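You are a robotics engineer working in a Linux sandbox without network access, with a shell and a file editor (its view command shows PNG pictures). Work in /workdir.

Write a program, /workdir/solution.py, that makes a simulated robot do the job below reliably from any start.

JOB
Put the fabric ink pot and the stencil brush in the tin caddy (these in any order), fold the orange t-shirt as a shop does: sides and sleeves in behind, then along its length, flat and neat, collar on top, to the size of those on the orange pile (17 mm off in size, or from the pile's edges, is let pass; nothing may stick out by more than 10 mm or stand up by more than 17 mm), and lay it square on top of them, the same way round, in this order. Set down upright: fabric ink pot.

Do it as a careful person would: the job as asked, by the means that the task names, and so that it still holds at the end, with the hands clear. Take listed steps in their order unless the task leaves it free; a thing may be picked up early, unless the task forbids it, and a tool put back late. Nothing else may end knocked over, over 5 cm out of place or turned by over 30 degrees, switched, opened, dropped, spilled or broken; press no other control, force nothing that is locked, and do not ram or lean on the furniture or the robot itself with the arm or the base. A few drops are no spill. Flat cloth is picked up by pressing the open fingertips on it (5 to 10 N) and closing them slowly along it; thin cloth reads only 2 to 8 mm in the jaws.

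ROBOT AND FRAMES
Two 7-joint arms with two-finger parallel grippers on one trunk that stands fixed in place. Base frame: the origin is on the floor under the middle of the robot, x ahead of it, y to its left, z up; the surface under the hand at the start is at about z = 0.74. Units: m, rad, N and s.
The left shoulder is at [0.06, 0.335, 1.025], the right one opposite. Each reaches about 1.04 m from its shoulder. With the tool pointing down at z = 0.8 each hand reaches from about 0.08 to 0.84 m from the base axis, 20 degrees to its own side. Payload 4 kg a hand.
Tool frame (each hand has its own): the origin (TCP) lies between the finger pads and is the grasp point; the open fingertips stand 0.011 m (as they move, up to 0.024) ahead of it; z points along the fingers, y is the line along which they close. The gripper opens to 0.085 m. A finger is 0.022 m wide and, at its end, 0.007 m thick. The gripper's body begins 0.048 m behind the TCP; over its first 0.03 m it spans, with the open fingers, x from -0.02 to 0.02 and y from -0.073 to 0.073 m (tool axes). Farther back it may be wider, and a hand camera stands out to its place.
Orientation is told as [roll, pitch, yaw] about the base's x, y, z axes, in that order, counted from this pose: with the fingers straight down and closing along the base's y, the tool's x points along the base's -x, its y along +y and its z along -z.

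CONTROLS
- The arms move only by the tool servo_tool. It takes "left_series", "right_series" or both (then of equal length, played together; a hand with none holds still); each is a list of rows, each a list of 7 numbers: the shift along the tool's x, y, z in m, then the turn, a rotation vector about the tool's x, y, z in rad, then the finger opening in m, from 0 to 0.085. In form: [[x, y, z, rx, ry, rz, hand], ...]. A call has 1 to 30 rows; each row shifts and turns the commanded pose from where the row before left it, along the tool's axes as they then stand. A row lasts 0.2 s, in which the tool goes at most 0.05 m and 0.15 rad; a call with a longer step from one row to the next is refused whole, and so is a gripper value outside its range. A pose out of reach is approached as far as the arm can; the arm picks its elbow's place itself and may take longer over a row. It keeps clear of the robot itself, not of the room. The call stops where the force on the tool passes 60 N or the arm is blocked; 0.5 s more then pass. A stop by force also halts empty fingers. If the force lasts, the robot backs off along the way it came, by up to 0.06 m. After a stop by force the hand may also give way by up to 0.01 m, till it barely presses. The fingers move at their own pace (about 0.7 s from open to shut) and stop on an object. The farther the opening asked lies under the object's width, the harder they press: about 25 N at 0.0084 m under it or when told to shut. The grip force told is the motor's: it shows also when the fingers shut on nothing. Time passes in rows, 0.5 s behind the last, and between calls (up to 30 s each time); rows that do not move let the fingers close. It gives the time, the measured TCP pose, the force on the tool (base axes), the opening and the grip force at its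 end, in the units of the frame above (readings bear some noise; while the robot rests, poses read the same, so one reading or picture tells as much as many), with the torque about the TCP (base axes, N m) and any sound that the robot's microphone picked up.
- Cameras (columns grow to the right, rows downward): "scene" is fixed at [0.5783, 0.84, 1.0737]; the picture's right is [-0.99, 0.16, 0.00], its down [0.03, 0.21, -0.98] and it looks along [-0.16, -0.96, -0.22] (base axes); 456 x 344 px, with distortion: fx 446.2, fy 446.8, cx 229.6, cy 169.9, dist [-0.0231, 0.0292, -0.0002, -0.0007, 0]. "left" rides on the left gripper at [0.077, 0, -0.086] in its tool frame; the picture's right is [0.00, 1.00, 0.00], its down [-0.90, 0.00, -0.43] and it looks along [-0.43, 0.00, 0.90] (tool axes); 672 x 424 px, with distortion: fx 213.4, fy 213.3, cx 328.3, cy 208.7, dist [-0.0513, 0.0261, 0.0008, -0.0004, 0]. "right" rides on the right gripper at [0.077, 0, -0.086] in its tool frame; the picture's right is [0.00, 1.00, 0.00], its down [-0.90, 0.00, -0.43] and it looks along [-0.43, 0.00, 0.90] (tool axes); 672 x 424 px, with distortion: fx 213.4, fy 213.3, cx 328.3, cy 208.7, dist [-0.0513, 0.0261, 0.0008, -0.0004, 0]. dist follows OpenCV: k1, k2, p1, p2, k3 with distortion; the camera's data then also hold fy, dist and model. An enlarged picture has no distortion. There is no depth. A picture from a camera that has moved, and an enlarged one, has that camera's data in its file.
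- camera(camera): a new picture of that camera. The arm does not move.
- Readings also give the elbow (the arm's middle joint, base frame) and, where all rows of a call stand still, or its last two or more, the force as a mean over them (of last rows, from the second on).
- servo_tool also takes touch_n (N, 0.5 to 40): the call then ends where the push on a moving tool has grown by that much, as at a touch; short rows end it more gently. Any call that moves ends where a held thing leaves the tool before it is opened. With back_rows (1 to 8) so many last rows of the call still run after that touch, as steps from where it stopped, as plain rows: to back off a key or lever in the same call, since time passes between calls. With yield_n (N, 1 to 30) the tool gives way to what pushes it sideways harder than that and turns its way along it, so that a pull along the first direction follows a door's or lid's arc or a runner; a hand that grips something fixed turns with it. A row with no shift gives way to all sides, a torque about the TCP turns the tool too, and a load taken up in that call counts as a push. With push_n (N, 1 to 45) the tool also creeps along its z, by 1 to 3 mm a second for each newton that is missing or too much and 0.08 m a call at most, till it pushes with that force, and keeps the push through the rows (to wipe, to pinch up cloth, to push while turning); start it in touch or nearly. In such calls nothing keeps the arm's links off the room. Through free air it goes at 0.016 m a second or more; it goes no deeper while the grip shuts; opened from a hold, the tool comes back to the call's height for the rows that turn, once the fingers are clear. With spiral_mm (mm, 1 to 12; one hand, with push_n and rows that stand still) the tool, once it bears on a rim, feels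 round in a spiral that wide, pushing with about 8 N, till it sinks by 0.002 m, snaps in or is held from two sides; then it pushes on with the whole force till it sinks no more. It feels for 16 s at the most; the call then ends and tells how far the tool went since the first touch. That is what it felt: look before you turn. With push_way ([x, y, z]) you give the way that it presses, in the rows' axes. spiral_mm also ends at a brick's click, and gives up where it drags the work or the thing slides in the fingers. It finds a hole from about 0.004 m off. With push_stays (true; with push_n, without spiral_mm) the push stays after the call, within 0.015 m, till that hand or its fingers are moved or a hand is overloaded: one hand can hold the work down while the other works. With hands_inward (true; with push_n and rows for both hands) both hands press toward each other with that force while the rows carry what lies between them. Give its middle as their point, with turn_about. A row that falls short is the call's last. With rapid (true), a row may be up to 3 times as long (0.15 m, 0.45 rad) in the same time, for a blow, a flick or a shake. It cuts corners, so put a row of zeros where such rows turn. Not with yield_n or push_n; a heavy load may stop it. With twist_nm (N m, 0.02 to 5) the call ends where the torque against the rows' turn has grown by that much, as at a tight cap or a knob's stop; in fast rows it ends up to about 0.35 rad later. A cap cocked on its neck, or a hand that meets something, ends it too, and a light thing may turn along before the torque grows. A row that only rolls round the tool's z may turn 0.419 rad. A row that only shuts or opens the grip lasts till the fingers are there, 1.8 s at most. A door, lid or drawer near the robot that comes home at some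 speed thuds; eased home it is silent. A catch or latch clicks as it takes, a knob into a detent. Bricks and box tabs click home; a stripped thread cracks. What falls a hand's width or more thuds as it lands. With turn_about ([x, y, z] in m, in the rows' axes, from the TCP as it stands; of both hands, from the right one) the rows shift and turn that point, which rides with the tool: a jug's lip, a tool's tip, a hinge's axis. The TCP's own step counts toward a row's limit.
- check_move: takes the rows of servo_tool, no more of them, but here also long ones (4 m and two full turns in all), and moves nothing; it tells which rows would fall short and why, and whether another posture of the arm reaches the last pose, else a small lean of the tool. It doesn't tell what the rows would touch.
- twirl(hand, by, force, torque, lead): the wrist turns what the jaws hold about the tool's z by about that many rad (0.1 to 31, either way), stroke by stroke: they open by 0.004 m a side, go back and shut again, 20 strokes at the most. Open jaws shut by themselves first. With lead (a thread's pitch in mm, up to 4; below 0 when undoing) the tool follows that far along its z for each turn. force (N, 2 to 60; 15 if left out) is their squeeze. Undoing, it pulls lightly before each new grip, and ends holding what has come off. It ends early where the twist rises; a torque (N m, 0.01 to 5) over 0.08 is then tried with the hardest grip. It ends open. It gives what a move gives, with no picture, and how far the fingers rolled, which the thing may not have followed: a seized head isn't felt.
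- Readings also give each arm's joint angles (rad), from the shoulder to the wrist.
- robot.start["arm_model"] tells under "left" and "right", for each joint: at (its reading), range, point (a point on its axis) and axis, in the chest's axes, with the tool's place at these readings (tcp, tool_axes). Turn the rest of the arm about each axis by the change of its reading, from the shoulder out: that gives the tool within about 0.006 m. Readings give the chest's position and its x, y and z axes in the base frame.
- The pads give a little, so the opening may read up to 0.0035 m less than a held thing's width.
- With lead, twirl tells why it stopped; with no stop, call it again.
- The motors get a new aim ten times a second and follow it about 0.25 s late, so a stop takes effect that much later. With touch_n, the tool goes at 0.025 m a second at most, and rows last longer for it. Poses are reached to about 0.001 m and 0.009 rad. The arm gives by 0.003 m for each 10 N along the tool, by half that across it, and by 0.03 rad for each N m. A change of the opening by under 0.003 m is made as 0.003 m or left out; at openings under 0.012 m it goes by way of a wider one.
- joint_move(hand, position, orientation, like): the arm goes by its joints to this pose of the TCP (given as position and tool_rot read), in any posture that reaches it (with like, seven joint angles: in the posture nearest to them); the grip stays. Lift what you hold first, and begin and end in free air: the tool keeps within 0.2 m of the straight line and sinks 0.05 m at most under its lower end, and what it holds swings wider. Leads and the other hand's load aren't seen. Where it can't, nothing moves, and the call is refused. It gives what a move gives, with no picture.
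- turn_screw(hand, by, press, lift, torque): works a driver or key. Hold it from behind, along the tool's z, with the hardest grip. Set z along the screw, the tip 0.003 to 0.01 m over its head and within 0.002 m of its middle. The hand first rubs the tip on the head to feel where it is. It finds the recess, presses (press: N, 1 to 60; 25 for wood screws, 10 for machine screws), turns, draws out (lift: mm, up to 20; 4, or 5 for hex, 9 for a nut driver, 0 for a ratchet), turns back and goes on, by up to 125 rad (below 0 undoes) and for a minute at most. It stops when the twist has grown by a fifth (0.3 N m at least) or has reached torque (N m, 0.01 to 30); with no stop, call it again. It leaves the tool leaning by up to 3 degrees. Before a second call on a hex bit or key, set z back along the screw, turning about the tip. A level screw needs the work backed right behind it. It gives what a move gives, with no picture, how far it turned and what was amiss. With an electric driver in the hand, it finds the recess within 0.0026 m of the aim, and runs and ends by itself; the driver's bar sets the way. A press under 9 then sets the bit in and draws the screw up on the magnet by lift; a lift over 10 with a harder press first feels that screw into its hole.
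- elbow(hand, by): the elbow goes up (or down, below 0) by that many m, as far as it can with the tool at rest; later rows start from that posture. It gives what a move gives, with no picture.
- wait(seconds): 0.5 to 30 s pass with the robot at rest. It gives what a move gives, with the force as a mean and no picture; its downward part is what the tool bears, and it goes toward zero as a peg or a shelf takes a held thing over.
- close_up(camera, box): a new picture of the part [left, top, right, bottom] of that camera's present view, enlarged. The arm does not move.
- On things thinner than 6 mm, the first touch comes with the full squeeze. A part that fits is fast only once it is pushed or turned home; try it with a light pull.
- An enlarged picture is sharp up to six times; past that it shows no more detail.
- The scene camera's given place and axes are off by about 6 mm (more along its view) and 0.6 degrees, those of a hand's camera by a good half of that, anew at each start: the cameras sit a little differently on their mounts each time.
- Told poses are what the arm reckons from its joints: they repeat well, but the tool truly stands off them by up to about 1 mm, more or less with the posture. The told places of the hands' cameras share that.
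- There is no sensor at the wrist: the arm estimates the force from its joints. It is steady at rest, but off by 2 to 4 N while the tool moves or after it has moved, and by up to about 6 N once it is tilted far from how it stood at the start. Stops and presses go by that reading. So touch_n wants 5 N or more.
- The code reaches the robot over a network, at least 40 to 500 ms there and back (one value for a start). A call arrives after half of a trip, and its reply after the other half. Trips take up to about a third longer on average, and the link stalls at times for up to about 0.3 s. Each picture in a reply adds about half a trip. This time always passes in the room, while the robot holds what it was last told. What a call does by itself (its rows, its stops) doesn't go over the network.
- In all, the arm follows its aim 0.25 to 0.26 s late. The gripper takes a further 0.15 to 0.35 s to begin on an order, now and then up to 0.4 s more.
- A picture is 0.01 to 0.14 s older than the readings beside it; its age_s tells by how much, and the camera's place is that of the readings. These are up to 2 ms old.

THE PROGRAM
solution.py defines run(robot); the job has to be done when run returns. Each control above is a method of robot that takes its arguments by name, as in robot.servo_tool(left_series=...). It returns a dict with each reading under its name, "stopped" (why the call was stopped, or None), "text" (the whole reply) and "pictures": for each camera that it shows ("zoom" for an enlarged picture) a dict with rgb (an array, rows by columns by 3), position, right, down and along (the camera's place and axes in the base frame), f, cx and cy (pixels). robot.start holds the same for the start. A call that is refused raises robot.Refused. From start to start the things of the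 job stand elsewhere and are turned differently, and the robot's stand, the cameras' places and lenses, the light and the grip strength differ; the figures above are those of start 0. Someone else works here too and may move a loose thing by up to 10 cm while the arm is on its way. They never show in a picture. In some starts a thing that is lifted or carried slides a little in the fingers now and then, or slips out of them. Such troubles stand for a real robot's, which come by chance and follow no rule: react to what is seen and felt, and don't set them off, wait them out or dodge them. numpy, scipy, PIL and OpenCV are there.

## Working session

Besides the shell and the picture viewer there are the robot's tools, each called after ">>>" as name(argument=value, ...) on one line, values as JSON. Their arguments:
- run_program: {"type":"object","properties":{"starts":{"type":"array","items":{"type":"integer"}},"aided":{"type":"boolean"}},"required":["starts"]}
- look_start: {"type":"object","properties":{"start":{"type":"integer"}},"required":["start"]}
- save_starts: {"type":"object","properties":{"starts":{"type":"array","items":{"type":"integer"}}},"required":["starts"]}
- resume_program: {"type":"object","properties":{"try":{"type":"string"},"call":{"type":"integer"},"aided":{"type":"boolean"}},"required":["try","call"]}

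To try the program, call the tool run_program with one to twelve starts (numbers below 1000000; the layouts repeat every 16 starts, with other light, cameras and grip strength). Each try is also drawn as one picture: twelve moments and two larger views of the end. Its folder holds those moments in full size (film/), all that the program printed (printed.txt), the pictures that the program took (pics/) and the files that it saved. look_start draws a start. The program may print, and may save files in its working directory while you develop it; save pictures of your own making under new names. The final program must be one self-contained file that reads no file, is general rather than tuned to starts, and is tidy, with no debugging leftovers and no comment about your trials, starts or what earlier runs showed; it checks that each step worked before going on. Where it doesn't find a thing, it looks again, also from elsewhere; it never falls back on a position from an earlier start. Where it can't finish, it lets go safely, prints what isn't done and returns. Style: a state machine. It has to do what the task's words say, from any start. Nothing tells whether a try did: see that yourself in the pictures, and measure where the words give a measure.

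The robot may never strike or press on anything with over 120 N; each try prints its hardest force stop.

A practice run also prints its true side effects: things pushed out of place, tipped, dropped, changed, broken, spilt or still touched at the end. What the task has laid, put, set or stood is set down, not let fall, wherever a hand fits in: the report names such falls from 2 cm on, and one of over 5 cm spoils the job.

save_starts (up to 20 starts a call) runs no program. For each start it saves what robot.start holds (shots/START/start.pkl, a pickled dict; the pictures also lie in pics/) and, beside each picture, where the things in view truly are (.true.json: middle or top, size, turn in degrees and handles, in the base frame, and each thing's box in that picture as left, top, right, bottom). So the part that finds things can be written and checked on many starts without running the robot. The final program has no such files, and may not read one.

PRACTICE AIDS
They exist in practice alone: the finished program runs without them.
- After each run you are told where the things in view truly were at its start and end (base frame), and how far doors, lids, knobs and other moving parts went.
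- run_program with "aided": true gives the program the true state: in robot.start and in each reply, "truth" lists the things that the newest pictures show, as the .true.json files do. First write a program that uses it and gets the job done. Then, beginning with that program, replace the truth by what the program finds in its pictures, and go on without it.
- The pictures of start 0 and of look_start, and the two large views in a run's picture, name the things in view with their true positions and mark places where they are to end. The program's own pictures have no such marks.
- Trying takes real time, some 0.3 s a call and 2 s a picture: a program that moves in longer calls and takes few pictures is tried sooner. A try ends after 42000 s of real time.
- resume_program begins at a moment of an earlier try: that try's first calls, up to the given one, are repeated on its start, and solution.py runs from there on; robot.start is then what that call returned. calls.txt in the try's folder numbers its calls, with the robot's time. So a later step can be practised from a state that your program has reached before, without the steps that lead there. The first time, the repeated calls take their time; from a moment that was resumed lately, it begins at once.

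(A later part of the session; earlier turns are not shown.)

```bash
cd /workdir && cat src/p5_job.py
```

```text
# ---------------------------------------------------------------- the job

OUTLOOKS = (                     # where the two cameras look to take in the whole table
    {"left": (0.655, 0.22), "right": (0.655, -0.17)},
    {"left": (0.62, 0.32), "right": (0.70, -0.1)},
    {"left": (0.70, 0.14), "right": (0.62, -0.26)},
)
RESTS = {"left": Aim(np.array([0.53, 0.48, TABLE_Z + 0.3]), hand_axes(), OPEN),
         "right": Aim(np.array([0.6, -0.37, TABLE_Z + 0.38]), hand_axes(), OPEN)}

TRIES_PER_THING = 8
LOW_CARRY = 0.02                 # how high things are carried over the table
HIGH_CARRY = 0.051               # and over the caddy's rim
PILE_NAP = 0.006                 # a folded shirt bears this much above the level of its print

SIDE_PINCH = 0.04                # jaw opening that gathers the shirt's front and back
SIDE_PINCH_READS = 0.0033        # what the jaws read at least when they have both
MIDDLE_PINCH = 0.068             # the same for these and the folded-in sides under them
MIDDLE_PINCH_READS = 0.0048
WIDER = (0.0, 0.006, 0.012)      # added to these openings, try by try
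CLOSING = 0.008                  # by how much the jaws close in a row; faster, the lower layers stay behind
HEM_INSET = 0.025                # from the hem to the one pinch of a side fold
COLLAR_INSET = 0.04              # from the collar's tips to the other
BEND_TAKES = 0.025               # of the shirt's length, where it is folded across
FIRST_FOLD = (0.005, -0.008)     # beyond half the pile's width, at the hem and at the collar
STRIP = (0.008, -0.016)          # the same for the whole width: the shoulders roll out while it hangs
SPREAD = {"left": 0.049, "right": -0.05}      # where the hands take the strip, from its middle line
SQUEEZE = 0.01                   # how far each comes in while it hangs, so that its sides stay shut
TOE_IN = (260, -400)             # by how much their leans change with that, in degrees a metre
RUN_UP = 0.455                   # from the pile's middle to that of the strip, sideways
HANG_REACH = 0.2                 # from the fold's place on the pile to where the open end comes down
LEAST_TURN, MOST_TURN = 1.6, 4.5  # by which a shirt that lies askew is turned and laid anew
LAYINGS = 3
LET_PASS = 0.017                 # off the pile's size or its edges
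PILE_RIM = 0.004                 # the pile's rounded edges lie this much beyond what is seen of them


class Grip(NamedTuple):
    """How a hand takes a pot or brush; it leans about the line along which its jaws close."""
    hand: str
    turn: float
    lean: float

    def aim(self, thing, back=0.0, lift=0.0, opening=None):
        axes = hand_axes(self.turn, self.lean)
        point = thing.point(thing.kind.hold)
        if not thing.upright:
            point = tips_at(np.r_[point[:2], TABLE_Z + 0.003], axes).position
        return {self.hand: Aim(point + lift * UP - back * axes[:, 2], axes, opening)}

    def carried(self, thing, place):
        """The grip and the thing, once the thing is at a frame's place and the hand turned as the frame."""
        frame = replace(place, yaw=thing.frame.yaw + place.yaw - self.turn)
        return self._replace(turn=place.yaw), replace(thing, frame=frame)


def side_hold(frame, half, u, v, z, turn, tilt=0.0, leans=(0.0, 0.0), opening=None, **more):
    """Both hands on a line along the shirt, `half` from its middle, the left at the collar's end."""
    yaw = frame.yaw + turn
    centre, along = frame.point(u, v, TABLE_Z + z), half * heading(yaw)
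    return {"left": tips_at(centre + along, hand_axes(yaw, leans[0], tilt, flipped=True), opening),
            "right": tips_at(centre - along, hand_axes(yaw, leans[1], tilt), opening), **more}


def middle_hold(frame, z, tilt=0.0, squeeze=0.0, upright=0.0, leans=None, opening=None, **more):
    """Both hands on a line across the shirt (the frame's v), each nearer to the other by `squeeze`.

    Both lean to the left, the left one more, to clear each other and what stands right of the pile;
    `upright` takes as much off both leans.
    """
    places = {hand: frame.point(v=v - squeeze * np.sign(v), z=z) for hand, v in SPREAD.items()}
    leans = leans or np.array([43, 9]) - upright + squeeze * np.array(TOE_IN)
    return {**{hand: tips_at(places[hand], hand_axes(frame.yaw - 90, lean, tilt), opening)
               for hand, lean in zip(HANDS, leans)}, **more}


class Job:
    """Each state is a method that does one step, checks it and returns the next state."""

    def __init__(self, robot):
        self.arms = Arms(robot)
        self.to_fetch = [POT, BRUSH]
        self.to_do = ["fold the t-shirt", "lay it square on the pile"]
        self.tries = self.more_lean = self.layings = 0
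        self.shirt_at = self.shirt = self.pile = self.caddy = None
        self.thing = self.grip = self.floor = self.sag = None
        self.laid_at = self.fold_line = self.crease = self.target = None

    def run(self):
        state = self.survey
        while state:
            try:
                state = state()
            except Trouble as trouble:
                state = self.recover(state, trouble)
        left = [f"put the {kind.name} in the caddy" for kind in self.to_fetch] + self.to_do
        print("Not done: " + "; ".join(left) + "." if left else "The job is done.")

    def recover(self, state, trouble):
        """Lets go safely. A pot or brush is then looked for anew; other trouble ends the job."""
        print(f"{state.__name__}: {trouble}")
        try:
            self.let_go()
        except Trouble as further:
            print(f"let_go: {further}")
            return None
        return self.locate if self.pile and self.to_fetch and self.tries < TRIES_PER_THING else None

    def let_go(self):
        """Lowers what is held until it is borne, opens, and lifts the hands that are low."""
        arms = self.arms
        arms.call("wait", seconds=1.0)
        holding = [hand for hand in HANDS if arms.holds(hand)]
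        if holding:
            drop = min(arms.aim(hand).position[2] for hand in holding) - TABLE_Z - TIP_AHEAD
            arms.feel({hand: Aim(arms.aim(hand).position - drop * UP) for hand in holding}, force=7)
        low = [hand for hand in HANDS if arms.aim(hand).position[2] < TABLE_Z + 0.14]
        if low or holding:
            self.open_and_withdraw(set(low + holding))

    def open_and_withdraw(self, hands):
        arms = self.arms
        arms.move({hand: Aim(opening=min(OPEN, max(arms.asked[hand], arms.width(hand) + 0.012))) for hand in hands})
        arms.move({hand: Aim(arms.aim(hand).position - 0.11 * arms.aim(hand).axes[:, 2]) for hand in hands}, step=0.025)

    # -- looking

    def outlook(self, places):
        for hand in sorted(HANDS, key=lambda hand: self.arms.aim(hand).position[2]):
            self.arms.swing(hand, camera_over(places[hand], 0.53, lean=12))
        return [self.arms.look(hand) for hand in HANDS]

    def cloth_from_above(self, point, z=CLOTH_Z, **camera):
        """The outline of the cloth at a point; if it is not all seen, it is looked at from elsewhere."""
        for shift in (0.0, 0.025, -0.025):
            self.arms.move({"right": camera_over(point[:2] + [shift, -abs(shift)], **camera)})
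            outline = self.arms.look("right").cloth_at(point, z)
            if outline is not None:
                return outline
        raise Trouble("the cloth is not wholly in view")

    def survey(self):
        """Finds the shirt, the pile and the caddy, and trues the cameras on the shirt."""
        arms = self.arms
        for places in OUTLOOKS:
            views = self.outlook(places)
            patches = [convex(outline) for outline, _ in views[1].cloth_outlines(CLOTH_Z) if area(outline) > 0.015]
            self.caddy = find_caddy(views[1], Frame(*places["right"]), 0.35)
            if len(patches) >= 2 and self.caddy:
                break
        else:
            raise Trouble("the t-shirt, the pile and the caddy are not all found")
        self.shirt_at, pile_at = ((patch.min(0) + patch.max(0)) / 2 for patch in patches[:2])

        arms.swing("left", RESTS["left"])
        arms.move({"right": camera_over(self.shirt_at - [0.1, 0.05], 0.34, turn=-80)})
        views.append(arms.look("right"))
        arms.move(*({"right": camera_over(self.shirt_at - [0.08, 0], 0.34, turn)} for turn in (0, 90)))
        views.append(arms.look("right"))
        arms.mounts, disagreement = fit_mounts(views, patches[0])
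        if disagreement > 0.0015:
            raise Trouble("the cameras' pictures do not agree")

        arms.swing("right", camera_over(pile_at + [0, 0.16], 0.38))
        aside = arms.look("right")
        arms.move({"right": camera_over(pile_at, 0.38)})
        level = height_of_cloth(arms.look("right"), aside, patches[1])
        outline = self.cloth_from_above(pile_at, level - 0.004, height=0.38)
        self.pile = measure_stack(outline, 0.0, level + PILE_NAP)
        return self.locate

    # -- the pot and the brush

    def in_caddy(self, thing):
        return self.caddy.distance(thing.point()) < -CADDY_WALL - 0.008 and (thing.upright or thing.kind is not POT)

    def locate(self):
        kind = self.to_fetch[0]
        self.tries += 1
        for places in OUTLOOKS:
            self.thing = find_thing(kind, self.outlook(places), self.shirt_at, 0.55)
            if self.thing:
                return self.next_thing if self.in_caddy(self.thing) else self.approach
        raise Trouble(f"the {kind.name} is not found")

    def choose_grip(self):
        """The right hand, which reaches the caddy, if it reaches the thing too; else the left."""
        thing = self.thing
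        if thing.kind is POT and not thing.upright:
            raise Trouble("the pot lies on its side")
        for hand in reversed(HANDS):
            facing = azimuth(thing.point() - self.arms.shoulder(hand))
            if not thing.upright:
                choices = [(wrap(thing.frame.yaw - facing, 180) + facing, 15)]
            elif self.pile.distance(thing.point()) < 0.1:
                choices = [(self.pile.frame.yaw + 90, 15)]
            else:
                choices = [(facing, lean) for lean in (15, 30, 40)]
            for grip in (Grip(hand, *choice) for choice in choices):
                if all(self.arms.reaches(hand, grip.aim(thing, back, lift)[hand]) for back, lift in ((0.14, 0), (0, 0.03))):
                    return grip
        raise Trouble(f"the {thing.kind.name} is out of reach")

    def approach(self):
        """Comes near in two steps and looks at each, as the thing may have been moved."""
        arms, kind = self.arms, self.thing.kind
        for _ in range(4):
            self.grip = self.choose_grip()
            idle = next(hand for hand in HANDS if hand != self.grip.hand)
            arms.swing(idle, RESTS[idle], elbow_out=-5)
            arms.swing(self.grip.hand, self.grip.aim(self.thing, 0.14)[self.grip.hand], -20 if idle == "left" else 0)
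            for back in (0.12, 0.06):
                arms.move(self.grip.aim(self.thing, back, opening=2 * kind.radius + 0.027))
                seen = find_thing(kind, [arms.look(self.grip.hand)], self.thing.point(), 0.13, self.thing.upright)
                if seen is None:
                    raise Trouble(f"the {kind.name} is not where it was")
                shift = np.linalg.norm(seen.point(kind.hold) - self.thing.point(kind.hold))
                turn = 0.0 if seen.upright else wrap(seen.frame.yaw - self.thing.frame.yaw, 180)
                self.thing, self.grip = seen, self.grip._replace(turn=self.grip.turn + turn)
                if shift > 0.02 or abs(turn) > 20:
                    break
            else:
                return self.take
            arms.move({self.grip.hand: Aim(arms.aim(self.grip.hand).position + (0.14 - back) * UP)})
        raise Trouble(f"the {kind.name} does not stay in one place")

    def take(self):
        arms, hand, kind = self.arms, self.grip.hand, self.thing.kind
        arms.move(self.grip.aim(self.thing, back=0.055))
        if arms.feel(self.grip.aim(self.thing), force=10) > 0.008:
            raise Trouble(f"something is in the way at the {kind.name}")
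        arms.move(self.grip.aim(self.thing), jaws(2 * kind.radius - 0.012, [hand], rows=3))
        if abs(arms.width(hand) - 2 * kind.radius) > 0.007:
            raise Trouble(f"the jaws have not closed on the {kind.name}")
        self.sag = 0.0
        return self.carry_to_caddy if hand == "right" else self.carry_across

    def carry(self, place, *lifts):
        """Takes the thing straight to a place, low unless the pile or the caddy is in the way."""
        way = np.linspace(self.thing.point(), place.point(), 20)
        room = min(panel.distance(point) for panel in (self.pile, self.caddy) for point in way)
        lift = LOW_CARRY if room > self.thing.kind.radius + 0.008 else HIGH_CARRY
        start = self.grip.aim(self.thing, lift=lift + self.sag)
        self.grip, self.thing = self.grip.carried(self.thing, place)
        self.arms.move(start, *(self.grip.aim(self.thing, lift=height + self.sag) for height in (lift, *lifts)), step=0.03)
        if not self.arms.holds(self.grip.hand):
            raise Trouble(f"the {self.thing.kind.name} has slipped from the hand")

    def carry_across(self):
        """Brings the thing to the bare table beside the pile, where the right hand reaches it."""
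        self.carry(self.pile.frame.moved(-0.02, self.pile.width / 2 + 0.049, turn=-25))
        self.floor = TABLE_Z
        return self.set_down

    def carry_to_caddy(self):
        """Looks at the caddy and the held thing from beside it; what has slid far is set down and taken anew."""
        beside = self.pile.frame.local(self.caddy.frame.point())[0] - 0.055, self.pile.width / 2 + 0.06
        self.carry(self.pile.frame.moved(*beside), HIGH_CARRY)
        view = self.arms.look("right")
        self.caddy = find_caddy(view, self.caddy.frame, 0.11) or self.caddy
        if self.thing.upright:
            held = replace(self.thing, frame=replace(self.thing.frame, yaw=self.grip.turn), floor=TABLE_Z + HIGH_CARRY)
            self.sag = max(0.0, sag_of(held, view) - 0.004)
            if self.sag > 0.011:
                return self.carry_across
        if self.thing.kind is POT:
            place = self.caddy.frame.moved(0.018, -0.034)
        elif self.thing.upright:
            place = self.caddy.frame.moved(0.022, 0.036)
        else:
            place = self.caddy.frame.moved(0.0, 0.031, turn=38)
        self.carry(place)
        self.floor = CADDY_FLOOR_Z
        return self.set_down

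    def set_down(self):
        """Lowers the thing until it is borne and lets go of it; not if it is borne too high up."""
        below = self.grip.aim(self.thing, lift=self.floor - TABLE_Z - 0.005)
        if all(self.arms.feel(below, force) > 0.018 + self.sag for force in (6, 9)):
            if self.floor == TABLE_Z:
                raise Trouble("something is in the way on the table")
            return self.carry_across
        self.open_and_withdraw([self.grip.hand])
        return self.check_caddy if self.floor > TABLE_Z else self.locate

    def check_caddy(self):
        self.arms.move({"right": camera_over(self.caddy.frame.point(), 0.3)})
        view = self.arms.look("right")
        seen = find_thing(self.thing.kind, [view], self.thing.point(), 0.04, self.thing.upright)
        return self.next_thing if seen and self.in_caddy(seen) else self.locate

    def next_thing(self):
        self.to_fetch.pop(0)
        self.tries = 0
        return self.locate if self.to_fetch else self.pinch_first_side

    # -- the shirt

    def pinch(self, hold, height, opening, reads, force):
        """Presses the open fingertips on the cloth and shuts them, again where they catch too little.

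        `hold` gives the station of both hands for a height over the table.
        """
        arms, hands = self.arms, HANDS
        for wider in WIDER:
            def only(z, **more):
                return {**{hand: hold(z)[hand]._replace(opening=opening + wider) for hand in hands}, **more}

            arms.move(only(height + 0.04), only(height, step=0.02))
            arms.press(jaws(opening + wider, hands, rows=2), jaws(0.0, hands, rows=round(opening / CLOSING)), force=force)
            hands = [hand for hand in hands if arms.width(hand) < reads]
            if not hands or wider == WIDER[-1]:
                break
            arms.press(jaws(opening + wider, hands, rows=4), force=force)      # smooths out what was gathered
        if any(arms.width(hand) < 0.75 * reads for hand in hands):
            raise Trouble("the fingers do not catch all the layers of the cloth")

    def check_held(self):
        if not all(self.arms.holds(hand) for hand in HANDS):
            raise Trouble("the cloth has slipped from a hand")

    def side_hold(self, frame, *station, **more):
        return side_hold(frame, (self.shirt.length - HEM_INSET - COLLAR_INSET) / 2, *station, **more)

    def slant(self, offsets):
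        """The angle of a line with these offsets at the hem and at the collar."""
        return np.degrees((offsets[1] - offsets[0]) / self.shirt.length)

    def pinch_first_side(self):
        """Pinches the line of the left fold at the hem and at the shoulder."""
        arms = self.arms
        arms.swing("left", RESTS["left"])
        point, camera = self.shirt_at - [0, 0.06], {"height": 0.55, "lean": 15}
        arms.swing("right", camera_over(point, **camera))
        self.shirt = measure_shirt(self.cloth_from_above(point, **camera))
        if self.shirt is None or abs(wrap(self.shirt.frame.yaw - self.pile.frame.yaw)) > 30:
            raise Trouble("the t-shirt does not lie open with its collar away from the robot")
        self.fold_line = self.shirt.frame.moved((HEM_INSET - COLLAR_INSET) / 2, self.pile.width / 2 + np.mean(FIRST_FOLD),
                                                self.slant(FIRST_FOLD))

        def hold(z):
            return self.side_hold(self.fold_line, 0, 0, z, 0, leans=(25 + self.more_lean, 10 + self.more_lean))

        while self.more_lean < 10 and not arms.reaches("left", hold(0.11)["left"]):
            self.more_lean += 5
        arms.swing("right", RESTS["right"])
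        arms.swing("left", hold(0.11)["left"], elbow_out=30)
        arms.swing("right", hold(0.11)["right"], elbow_out=5)
        self.pinch(hold, 0.007, SIDE_PINCH, SIDE_PINCH_READS, force=8)
        return self.fold_first_side

    def fold_first_side(self):
        """Hangs the shirt from that line, turns it crosswise and lays it face up on its folded-in side."""
        hem = self.shirt.foot
        aside = self.pile.frame.y + RUN_UP - hem.y

        def hold(u, v, z, turn=90, tilt=-10, leans=(10, 0), **more):
            return self.side_hold(hem, u, v, z, turn, tilt, leans, **more)

        rising = [hold(u, v + share * aside, z, turn, tilt, np.add(leans, self.more_lean)) for u, v, share, z, turn, tilt, leans in (
            (0.205, 0.036, 0.05, 0.14, 12, 0, (25, 10)), (0.195, 0.022, 0.15, 0.2, 28, -6, (22, 10)),
            (0.185, 0.008, 0.3, 0.26, 45, -12, (20, 10)), (0.185, 0.005, 0.5, 0.31, 60, -21, (18, 8)),
            (0.185, 0.003, 0.75, 0.36, 75, -30, (15, 5)))]
        self.arms.move(*rising, hold(0.265, aside, 0.375, tilt=-40), hold(0.42, aside, 0.35, tilt=-42), step=0.03)
        self.check_held()
        self.arms.move(*(hold(u, aside, z, tilt=tilt) for u, z, tilt in (
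            (0.4, 0.335, -42), (0.26, 0.16, -36), (0.19, 0.1, -30), (0.11, 0.08, -23), (0.05, 0.05, -16), (0.02, 0.017, -10))), step=0.028)
        self.arms.move(jaws(0.022), hold(0.01, aside, 0.07, step=0.02), hold(0.08, aside + 0.04, 0.2, tilt=0),
                       {"left": hold(0.08, aside + 0.17, 0.26, tilt=0, opening=OPEN)["left"]})
        self.laid_at = hem.moved(0.105, aside, turn=90)
        return self.pinch_second_side

    def pinch_second_side(self):
        """Pinches the line that lies the pile's width beyond the first fold."""
        outline = self.cloth_from_above(self.laid_at.point(v=-0.06), height=0.47, lean=12)
        offset, slope = side_line(outline, self.laid_at, 1, (-0.18, 0.16))
        edge = self.laid_at.moved(v=offset, turn=np.degrees(slope))
        u, v = edge.local(outline).T
        hem = np.median(u[(u < -0.1) & (v < -0.02) & (v > -self.pile.width)])
        if not (abs(slope) < 0.1 and v.max() < 0.02 and abs(u.max() - hem - self.shirt.length) < 0.03):
            raise Trouble("the first side is not folded in neatly")
        self.fold_line = edge.moved(hem + (self.shirt.length + HEM_INSET - COLLAR_INSET) / 2,
                                    0.001 - self.pile.width - np.mean(STRIP), -self.slant(STRIP))

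        def hold(z):
            return self.side_hold(self.fold_line, 0, 0, z, 0)

        self.arms.move({"right": hold(0.2)["right"]}, hold(0.12))
        self.pinch(hold, 0.007, SIDE_PINCH, SIDE_PINCH_READS, force=8)
        return self.fold_second_side

    def fold_second_side(self):
        """Lifts that line until the side hangs free, and lays it back with the side drawn under."""
        def hold(v, z, tilt=0, u=0, **more):
            return self.side_hold(self.fold_line, u, v, z, 0, tilt, **more)

        self.arms.move(hold(0.05, 0.11), hold(0.13, 0.16), hold(0.18, 0.165), hold(0.165, 0.15),
                       hold(0.04, 0.045, 10), hold(0.005, 0.017, 12), step=0.023)
        self.check_held()
        self.arms.move(jaws(0.022), hold(-0.005, 0.07, 12, step=0.02), hold(0.09, 0.2, u=0.04),
                       {"left": hold(0.11, 0.26, u=0.17, opening=OPEN)["left"]})
        self.laid_at = self.fold_line.moved(v=self.pile.width / 2)
        return self.pinch_middle

    def pinch_middle(self):
        """Pinches all the layers of the strip on the line where it is to be folded across."""
        arms = self.arms
        strip = measure_strip(self.cloth_from_above(self.laid_at.point(), CLOTH_Z + 0.005, height=0.34), self.laid_at.yaw)
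        if not (abs(strip.width - self.pile.width - np.mean(STRIP)) < 0.02 and abs(strip.length - self.shirt.length) < 0.03):
            raise Trouble("the sides are not folded in neatly")
        self.crease = strip.foot.moved(u=self.shirt.length - self.pile.length - BEND_TAKES)

        def hold(z):
            return middle_hold(self.crease, TABLE_Z + z, upright=7)

        left = arms.aim("left")
        arms.move({"left": Aim(axes=about("z", 90) @ left.axes), "right": Aim(self.crease.point(-0.18, -0.06, TABLE_Z + 0.22))})
        for hand, aside, elbow_out in (("left", 0.07, 25), ("right", -0.18, 15)):
            aim = hold(0.14)[hand]
            arms.swing(hand, aim._replace(position=aim.position + aside * heading(self.crease.yaw)), elbow_out)
        arms.move(jaws(MIDDLE_PINCH, rows=4), hold(0.11))
        self.pinch(hold, 0.011, MIDDLE_PINCH, MIDDLE_PINCH_READS, force=10)
        return self.draw_onto_pile

    def draw_onto_pile(self):
        """Lifts the fold until the halves lie back to back, and draws them up over the pile's left edge."""
        crease, pile = self.crease, self.pile.frame
        way = ((crease.moved(-0.02), 0.066, 0), (crease.moved(-0.08), 0.11, 0), (crease.moved(-0.14, -0.003, 4), 0.12, 0),
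               (pile.moved(0.022, 0.19, 102), 0.12, -5), (pile.moved(0.04, 0.11, 94), 0.125, -12),
               (pile.moved(0.04, 0.04, 84), 0.14, -18), (pile.moved(0.035, 0.0, 80), 0.155, -20),
               (pile.moved(0.03, -0.024, 78), 0.168, -21))
        self.arms.move(*(middle_hold(frame, TABLE_Z + z, tilt, upright=7 - index) for index, (frame, z, tilt) in enumerate(way)),
                       step=0.028)
        self.check_held()
        self.target = pile.moved(u=0.0165 - self.pile.length / 2, turn=0.5)
        return self.turn_onto_pile

    def over_pile(self, u, height, tilt, squeeze=0.0, **more):
        """Both hands at a height over the pile, `u` beyond the place where the fold is to lie."""
        return middle_hold(self.target.moved(u=u), self.pile.top + height, tilt, squeeze, **more)

    def laying_way(self):
        """From where the open end just clears the pile's far end to where the shirt lies flat."""
        return [self.over_pile(0.155, 0.163, 24, 0.8 * SQUEEZE), self.over_pile(0.025, 0.043, 17, 0.1 * SQUEEZE),
                self.over_pile(0.0, 0.02, 15)]

    def lay(self, *lifting):
        hanging = self.over_pile(HANG_REACH, 0.218, 26, SQUEEZE, step=0.045, turn=0.148)
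        self.arms.move(*lifting, hanging, *self.laying_way(), step=0.028)
        self.check_held()
        self.layings += 1
        return self.square_up

    def turn_onto_pile(self):
        """Lifts the shirt just clear, turns its collar end away from the robot and lays it down."""
        return self.lay(*(middle_hold(self.pile.frame.moved(*place), self.pile.top + height, tilt, squeeze, step=0.045, turn=0.148)
                          for *place, height, tilt, squeeze in ((0.045, 0.002, 62, 0.21, -10, 0.6 * SQUEEZE),
                                                                (0.085, 0.008, 30, 0.222, 10, SQUEEZE))))

    def square_up(self):
        """Still holding the fold, looks whether the collar's end lies to one side; if so, lays it anew."""
        skew = overhang(self.arms.look("left"), self.pile, 1) - overhang(self.arms.look("right"), self.pile, -1)
        yaw = self.target.yaw - np.degrees(0.8 * skew / HANG_REACH)
        yaw = np.clip(yaw, self.pile.frame.yaw - MOST_TURN, self.pile.frame.yaw + MOST_TURN)
        if abs(yaw - self.target.yaw) < LEAST_TURN or self.layings == LAYINGS:
            return self.release
        lifting = self.laying_way()[1::-1]
        self.target = replace(self.target, yaw=yaw)
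        return self.lay(*lifting, self.over_pile(HANG_REACH, 0.225, 26, SQUEEZE))

    def release(self):
        """Lets go, and pats down the fold where it was pinched."""
        def pat(height, **more):
            return self.over_pile(0.008, height, 10, -0.023, leans=(42, 20), opening=0.02, **more)

        self.arms.move(jaws(0.03), self.over_pile(-0.023, 0.073, 15, step=0.02), pat(0.073), pat(0.023, step=0.02))
        self.arms.press(jaws(0.02, rows=2), force=10)
        self.arms.move(pat(0.08))
        self.to_do.remove("fold the t-shirt")
        return self.inspect

    def inspect(self):
        """With the hands clear, measures the folded shirt against the pile under it."""
        self.arms.move({"left": tips_at(self.pile.frame.point(-0.04, 0.45, TABLE_Z + 0.22), hand_axes(-90, 25), OPEN),
                        "right": camera_over(self.pile.frame.point(), 0.36, turn=-90)})
        outline = self.cloth_from_above(self.pile.frame.point(), self.pile.top + 0.012, height=0.41)
        beyond = max(self.pile.distance(point) for point in convex(outline))
        wider = np.ptp(self.pile.frame.local(outline)[:, 1]) - self.pile.width
        if max(beyond, wider) > LET_PASS + PILE_RIM:
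            raise Trouble("the t-shirt stands out over the pile")
        self.to_do.remove("lay it square on the pile")
        return None


def run(robot):
    Job(robot).run()
```

```bash
cd /workdir && cat src/p1_base.py src/p2_view.py
```

```text
"""Put the ink pot and the stencil brush in the caddy, fold the t-shirt and lay it on the pile.

The job is a state machine (class Job). All places come from the hand cameras.
Lengths are in metres. Angles are in degrees, except where the robot reads or is told them.
"""
from dataclasses import dataclass, replace
from typing import NamedTuple

import cv2
import numpy as np
from scipy.optimize import least_squares, minimize
from scipy.spatial import cKDTree
from scipy.spatial.transform import Rotation

HANDS = ("left", "right")
TABLE_Z = 0.74
CLOTH_Z = TABLE_Z + 0.005                    # top of the shirt as it lies open
OPEN = 0.085
TIP_AHEAD = 0.0225                           # fingertips ahead of the TCP, jaws nearly shut
FINGER_HALF_WIDTH = 0.011
CAMERA_IN_TOOL = np.array([0.077, 0.0, -0.086])
FINGERS_DOWN = np.diag([-1.0, 1.0, -1.0])    # tool axes at roll = pitch = yaw = 0
UP = np.array([0.0, 0.0, 1.0])


class Trouble(Exception):
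    """A step did not work."""


# ---------------------------------------------------------------- geometry

def about(axis, angle):
    return Rotation.from_euler(axis, angle, degrees=True).as_matrix()


def heading(angle):
    return about("z", angle)[:, 0]


def azimuth(vector):
    return float(np.degrees(np.arctan2(vector[1], vector[0])))


def wrap(angle, period=360.0):
    return (angle + period / 2) % period - period / 2


def hand_axes(turn=0.0, lean=0.0, tilt=0.0, flipped=False):
    """Tool axes with the fingers down and the camera on the side that `turn` points to.

    The hand leans back from that side by `lean` (about the line along which the jaws close) and
    sideways by `tilt`. `flipped` puts the camera on the side that the hand leans to.
    """
    spin = about("z", 0 if flipped else 180)
    return about("z", turn) @ about("x", tilt) @ about("y", -lean) @ spin @ FINGERS_DOWN


@dataclass(frozen=True)
class Frame:
    """A place and a direction on the table: u runs along the direction, v to the left of it."""
    x: float
    y: float
    yaw: float = 0.0

    def point(self, u=0.0, v=0.0, z=0.0):
        return np.array([self.x, self.y, z]) + about("z", self.yaw) @ [u, v, 0.0]

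    def moved(self, u=0.0, v=0.0, turn=0.0):
        x, y, _ = self.point(u, v)
        return Frame(x, y, self.yaw + turn)

    def local(self, points):
        return (np.asarray(points)[..., :2] - [self.x, self.y]) @ about("z", self.yaw)[:2, :2]

    def grid(self, us, vs, z):
        """Points of the base frame for all pairs of u (rows) and v (columns)."""
        axes = about("z", self.yaw)
        return self.point(z=z) + us[:, None, None] * axes[:, 0] + vs[None, :, None] * axes[:, 1]


def robust_line(s, t):
    """Offset and slope of the line t = offset + slope * s, with little regard for outliers."""
    fit = least_squares(lambda c: c[0] + c[1] * s - t, [np.median(t), 0.0], loss="soft_l1", f_scale=0.001)
    return fit.x


# ---------------------------------------------------------------- pictures

FINGER_SLOPE = 0.09      # below this slope of a ray, the hand's own fingers stand in the picture
PALM_SLOPE = 0.5         # and below this one the gap between them ends
DARK_NOISE = 6           # added to each channel, so that the colours of dark pixels are steady


def colour_cast(picture):
    """How much warmer than usual a camera shows things, judged by the gripper's black palm."""
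    row, column = round(picture["cy"] + 0.9 * picture["f"]), round(picture["cx"])
    red, _, blue = np.mean(picture["rgb"][row - 17:row + 17, column - 40:column + 40], axis=(0, 1)) + DARK_NOISE
    return 0.65 * (np.log(red / blue) - 0.18)


class View:
    """A hand camera's picture, its pixels sorted by colour, and its place in the base frame."""

    def __init__(self, hand, picture, opening, mount, cast):
        self.hand = hand
        self.mount = mount
        self.told_position = np.array(picture["position"], float)
        self.told_axes = np.column_stack([picture["right"], picture["down"], picture["along"]])
        self.focal = np.array([picture["f"], picture.get("fy", picture["f"])], float)
        self.centre = np.array([picture["cx"], picture["cy"]], float)
        self.dist = np.array(picture.get("dist", np.zeros(5)), float)

        rgb = cv2.GaussianBlur(np.asarray(picture["rgb"], np.float32), (0, 0), 0.8) + DARK_NOISE
        red, green, blue = np.moveaxis(rgb, 2, 0)
        rows, columns = np.indices(red.shape)
        across = np.abs(columns - self.centre[0]) / self.focal[0]
        below = (rows - self.centre[1]) / self.focal[1]
        between_fingers = (across < opening / 0.24 - 0.06) & (below < PALM_SLOPE)
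        self.clear = (below < FINGER_SLOPE) | between_fingers

        redness, warmth = np.log(red / green), np.log(red / blue) - np.float32(cast)
        glare = np.clip((red - 245) / 12, 0, 1)      # where red is cut off, orange shows paler than it is
        self.redness = np.maximum(redness, glare * np.minimum(0.85 * redness + 0.35 * warmth, 0.5))
        cloth = (self.redness > 0.36) & (warmth > 0.8) & self.clear
        seen = cloth.sum() > 500
        self.cloth_redness = np.median(self.redness[cloth]) - 0.18 if seen else 0.32
        cloth_green = np.median(green[cloth]) if seen else 0.65 * np.median(green[self.clear])
        shade = np.log(green / cloth_green)
        blue = (warmth < -0.17) & self.clear
        beside_blue = cv2.dilate(blue.astype(np.uint8), np.ones((5, 5), np.uint8)) > 0
        dark = (warmth < 0.45) & (shade < -0.3) & self.clear
        self.masks = {
            "blue": blue,
            "bluish": ((warmth < -0.1) | (beside_blue & (warmth < 0.12)) | (dark & (warmth < 0.2))) & self.clear,
            "dark": dark & ~beside_blue,
            "grey": (warmth < 0.22) & (shade < 0.5) & (glare < 0.5) & self.clear,
            "warm": ((warmth > 0.25) | (glare > 0.5)) & self.clear,
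        }

    def pose(self, mount=None):
        """The camera's place and axes, with the turn and shift on its mount allowed for."""
        mount = self.mount if mount is None else mount
        return self.told_position + self.told_axes @ mount[3:], self.told_axes @ cv2.Rodrigues(mount[:3])[0]

    def project(self, points):
        position, axes = self.pose()
        seen = (np.asarray(points) - position) @ axes
        x, y = np.moveaxis(seen[..., :2] / np.maximum(seen[..., 2:], 1e-3), -1, 0)
        k1, k2, p1, p2, k3 = self.dist
        r2 = np.minimum(x * x + y * y, 6.0)
        gain = 1 + r2 * (k1 + r2 * (k2 + r2 * k3))
        bent = [x * gain + 2 * p1 * x * y + p2 * (r2 + 2 * x * x), y * gain + p1 * (r2 + 2 * y * y) + 2 * p2 * x * y]
        return np.clip(np.stack(bent, -1) * self.focal + self.centre, -5000, 5000)

    def ground(self, pixels, z, mount=None):
        """Where the rays of these pixels meet the level z."""
        position, axes = self.pose(mount)
        bent = ((np.asarray(pixels, float) - self.centre) / self.focal).reshape(-1, 1, 2)
        slopes = cv2.undistortPoints(bent, np.eye(3), self.dist).reshape(-1, 2)
        rays = np.column_stack([slopes, np.ones(len(slopes))]) @ axes.T
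        return position + rays * ((z - position[2]) / np.minimum(rays[:, 2], -1e-3))[:, None]

    def sample(self, image, points):
        """The values of a picture-sized array at a grid of points; zero outside the picture."""
        pixels = self.project(points).astype(np.float32)
        return cv2.remap(image.astype(np.float32), pixels[..., 0], pixels[..., 1], cv2.INTER_LINEAR)

    def cloth_outlines(self, z):
        """The orange patches, largest first, as (outline at level z, whether it is wholly in view)."""
        scale = 3
        fine = cv2.resize(self.redness * self.clear, None, fx=scale, fy=scale, interpolation=cv2.INTER_LINEAR)
        inner = cv2.erode(self.clear.astype(np.uint8), np.ones((5, 5), np.uint8), borderValue=0)
        patches = []
        for rough in contours(fine > self.cloth_redness):
            inside = cv2.fillPoly(np.zeros(fine.shape, np.uint8), [rough], 1) > 0
            level = np.median(fine[inside & (fine > self.cloth_redness)]) - 0.17      # leaves out its shadow
            for pixels in contours(inside & (fine > level)):
                whole = inner[pixels[:, 1] // scale, pixels[:, 0] // scale].all()
                patches.append((self.ground((pixels + 0.5) / scale - 0.5, z)[:, :2], whole))
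        return sorted(patches, key=lambda patch: -area(patch[0]))

    def cloth_at(self, point, z):
        """The outline of the orange patch with its middle near this point, if it is wholly in view."""
        for outline, whole in self.cloth_outlines(z):
            if whole and np.linalg.norm(middle(convex(outline)) - point[:2]) < 0.1:
                return outline
        return None


def contours(mask):
    """The pixels round each large patch of a mask."""
    mask = cv2.morphologyEx(mask.astype(np.uint8), cv2.MORPH_OPEN, np.ones((5, 5), np.uint8))
    return [line[:, 0] for line in cv2.findContours(mask, cv2.RETR_EXTERNAL, cv2.CHAIN_APPROX_NONE)[0] if len(line) > 300]


def area(outline):
    return cv2.contourArea(outline.astype(np.float32))


def middle(outline):
    moments = cv2.moments(outline.astype(np.float32))
    return np.array([moments["m10"], moments["m01"]]) / moments["m00"]


def convex(outline):
    """The convex hull of an outline, with a point at every millimetre."""
    corners = cv2.convexHull(outline.astype(np.float32))[:, 0].astype(float)
    return np.vstack([np.linspace(a, b, int(np.linalg.norm(b - a) / 0.001) + 1, endpoint=False)
                      for a, b in zip(corners, np.roll(corners, -1, axis=0))])


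def match_features(first, second, outline, z, patch=20, reach=30):
    """Pairs of pixels in two views that show the same spots of the cloth inside an outline."""
    step, margin = 0.001, (patch + reach + 8) * 0.001
    low, high = outline.min(0) - margin, outline.max(0) + margin
    points = Frame(0, 0).grid(np.arange(low[0], high[0], step), np.arange(low[1], high[1], step), z)
    plans = [view.sample(np.minimum(view.redness, view.cloth_redness + 0.12), points) for view in (first, second)]
    box = np.ones((2 * patch + 3,) * 2, np.uint8)
    usable = [cv2.erode((view.sample(view.clear, points) > 0.99).astype(np.uint8), box) for view in (first, second)]
    region = np.zeros(points.shape[:2], np.uint8)
    cv2.fillPoly(region, [np.round((outline - low) / step)[:, ::-1].astype(np.int32)], 1)
    region = cv2.dilate(region, np.ones((7, 7), np.uint8)) & usable[0]
    corners = cv2.goodFeaturesToTrack(plans[0], 60, 0.03, 12, mask=region, blockSize=15)
    here, there = [], []
    for column, row in [] if corners is None else corners[:, 0].astype(int):
        template = plans[0][row - patch:row + patch + 1, column - patch:column + patch + 1]
        size = patch + reach
        score = cv2.matchTemplate(plans[1][row - size:row + size + 1, column - size:column + size + 1],
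                                  template, cv2.TM_CCOEFF_NORMED)
        i, j = np.unravel_index(score.argmax(), score.shape)
        if score[i, j] > 0.85 and 0 < min(i, j) and max(i, j) < 2 * reach and usable[1][row + i - reach, column + j - reach]:
            shift = [i - reach + peak_offset(score[i - 1:i + 2, j]), j - reach + peak_offset(score[i, j - 1:j + 2]), 0]
            here.append(points[row, column])
            there.append(points[row, column] + step * np.array(shift))
    return first.project(np.reshape(here, (-1, 3))), second.project(np.reshape(there, (-1, 3)))


def peak_offset(three):
    return 0.5 * (three[0] - three[2]) / min(three[0] - 2 * three[1] + three[2], -1e-9)


def fit_mounts(views, outline):
    """How each camera truly sits on its mount, such that all views agree on the flat shirt.

    Returns the corrections by hand and the disagreement that is left.
    """
    pairs = [(a, b, *match_features(a, b, outline, CLOTH_Z)) for i, a in enumerate(views) for b in views[i + 1:]]
    pairs = [pair for pair in pairs if len(pair[2]) >= 5]
    if len(pairs) < len(views):
        raise Trouble("too little of the shirt is seen to true the cameras")
    spread = np.tile([0.006] * 3 + [0.0035] * 3, 2)

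    def mounts_of(x):
        return dict(zip(HANDS, np.split(x * spread, 2)))

    def gaps(x):
        mounts = mounts_of(x)
        return np.concatenate([(a.ground(p, CLOTH_Z, mounts[a.hand]) - b.ground(q, CLOTH_Z, mounts[b.hand]))[:, :2].ravel()
                               for a, b, p, q in pairs])

    fit = least_squares(lambda x: np.r_[gaps(x) / 0.001, x], np.zeros(12), loss="soft_l1")
    return mounts_of(fit.x), float(np.median(np.abs(gaps(fit.x))))


def height_of_cloth(first, second, outline):
    """The level at which two views agree best on the cloth inside an outline."""
    centre, half = middle(outline), 0.42 * np.ptp(outline, axis=0)
    spans = [np.arange(-h, h, 0.002) for h in half]

    def likeness(z):
        points = Frame(*centre).grid(*spans, z)
        both = np.minimum(first.sample(first.clear, points), second.sample(second.clear, points)) > 0.99
        if both.mean() < 0.5:
            return 0.0
        return np.corrcoef(*(view.sample(view.redness, points)[both] for view in (first, second)))[0, 1]

    level = max(np.arange(TABLE_Z, TABLE_Z + 0.12, 0.001), key=likeness)
    if likeness(level) < 0.7:
        raise Trouble("the top of the pile is not seen from two sides")
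    return float(level)
```

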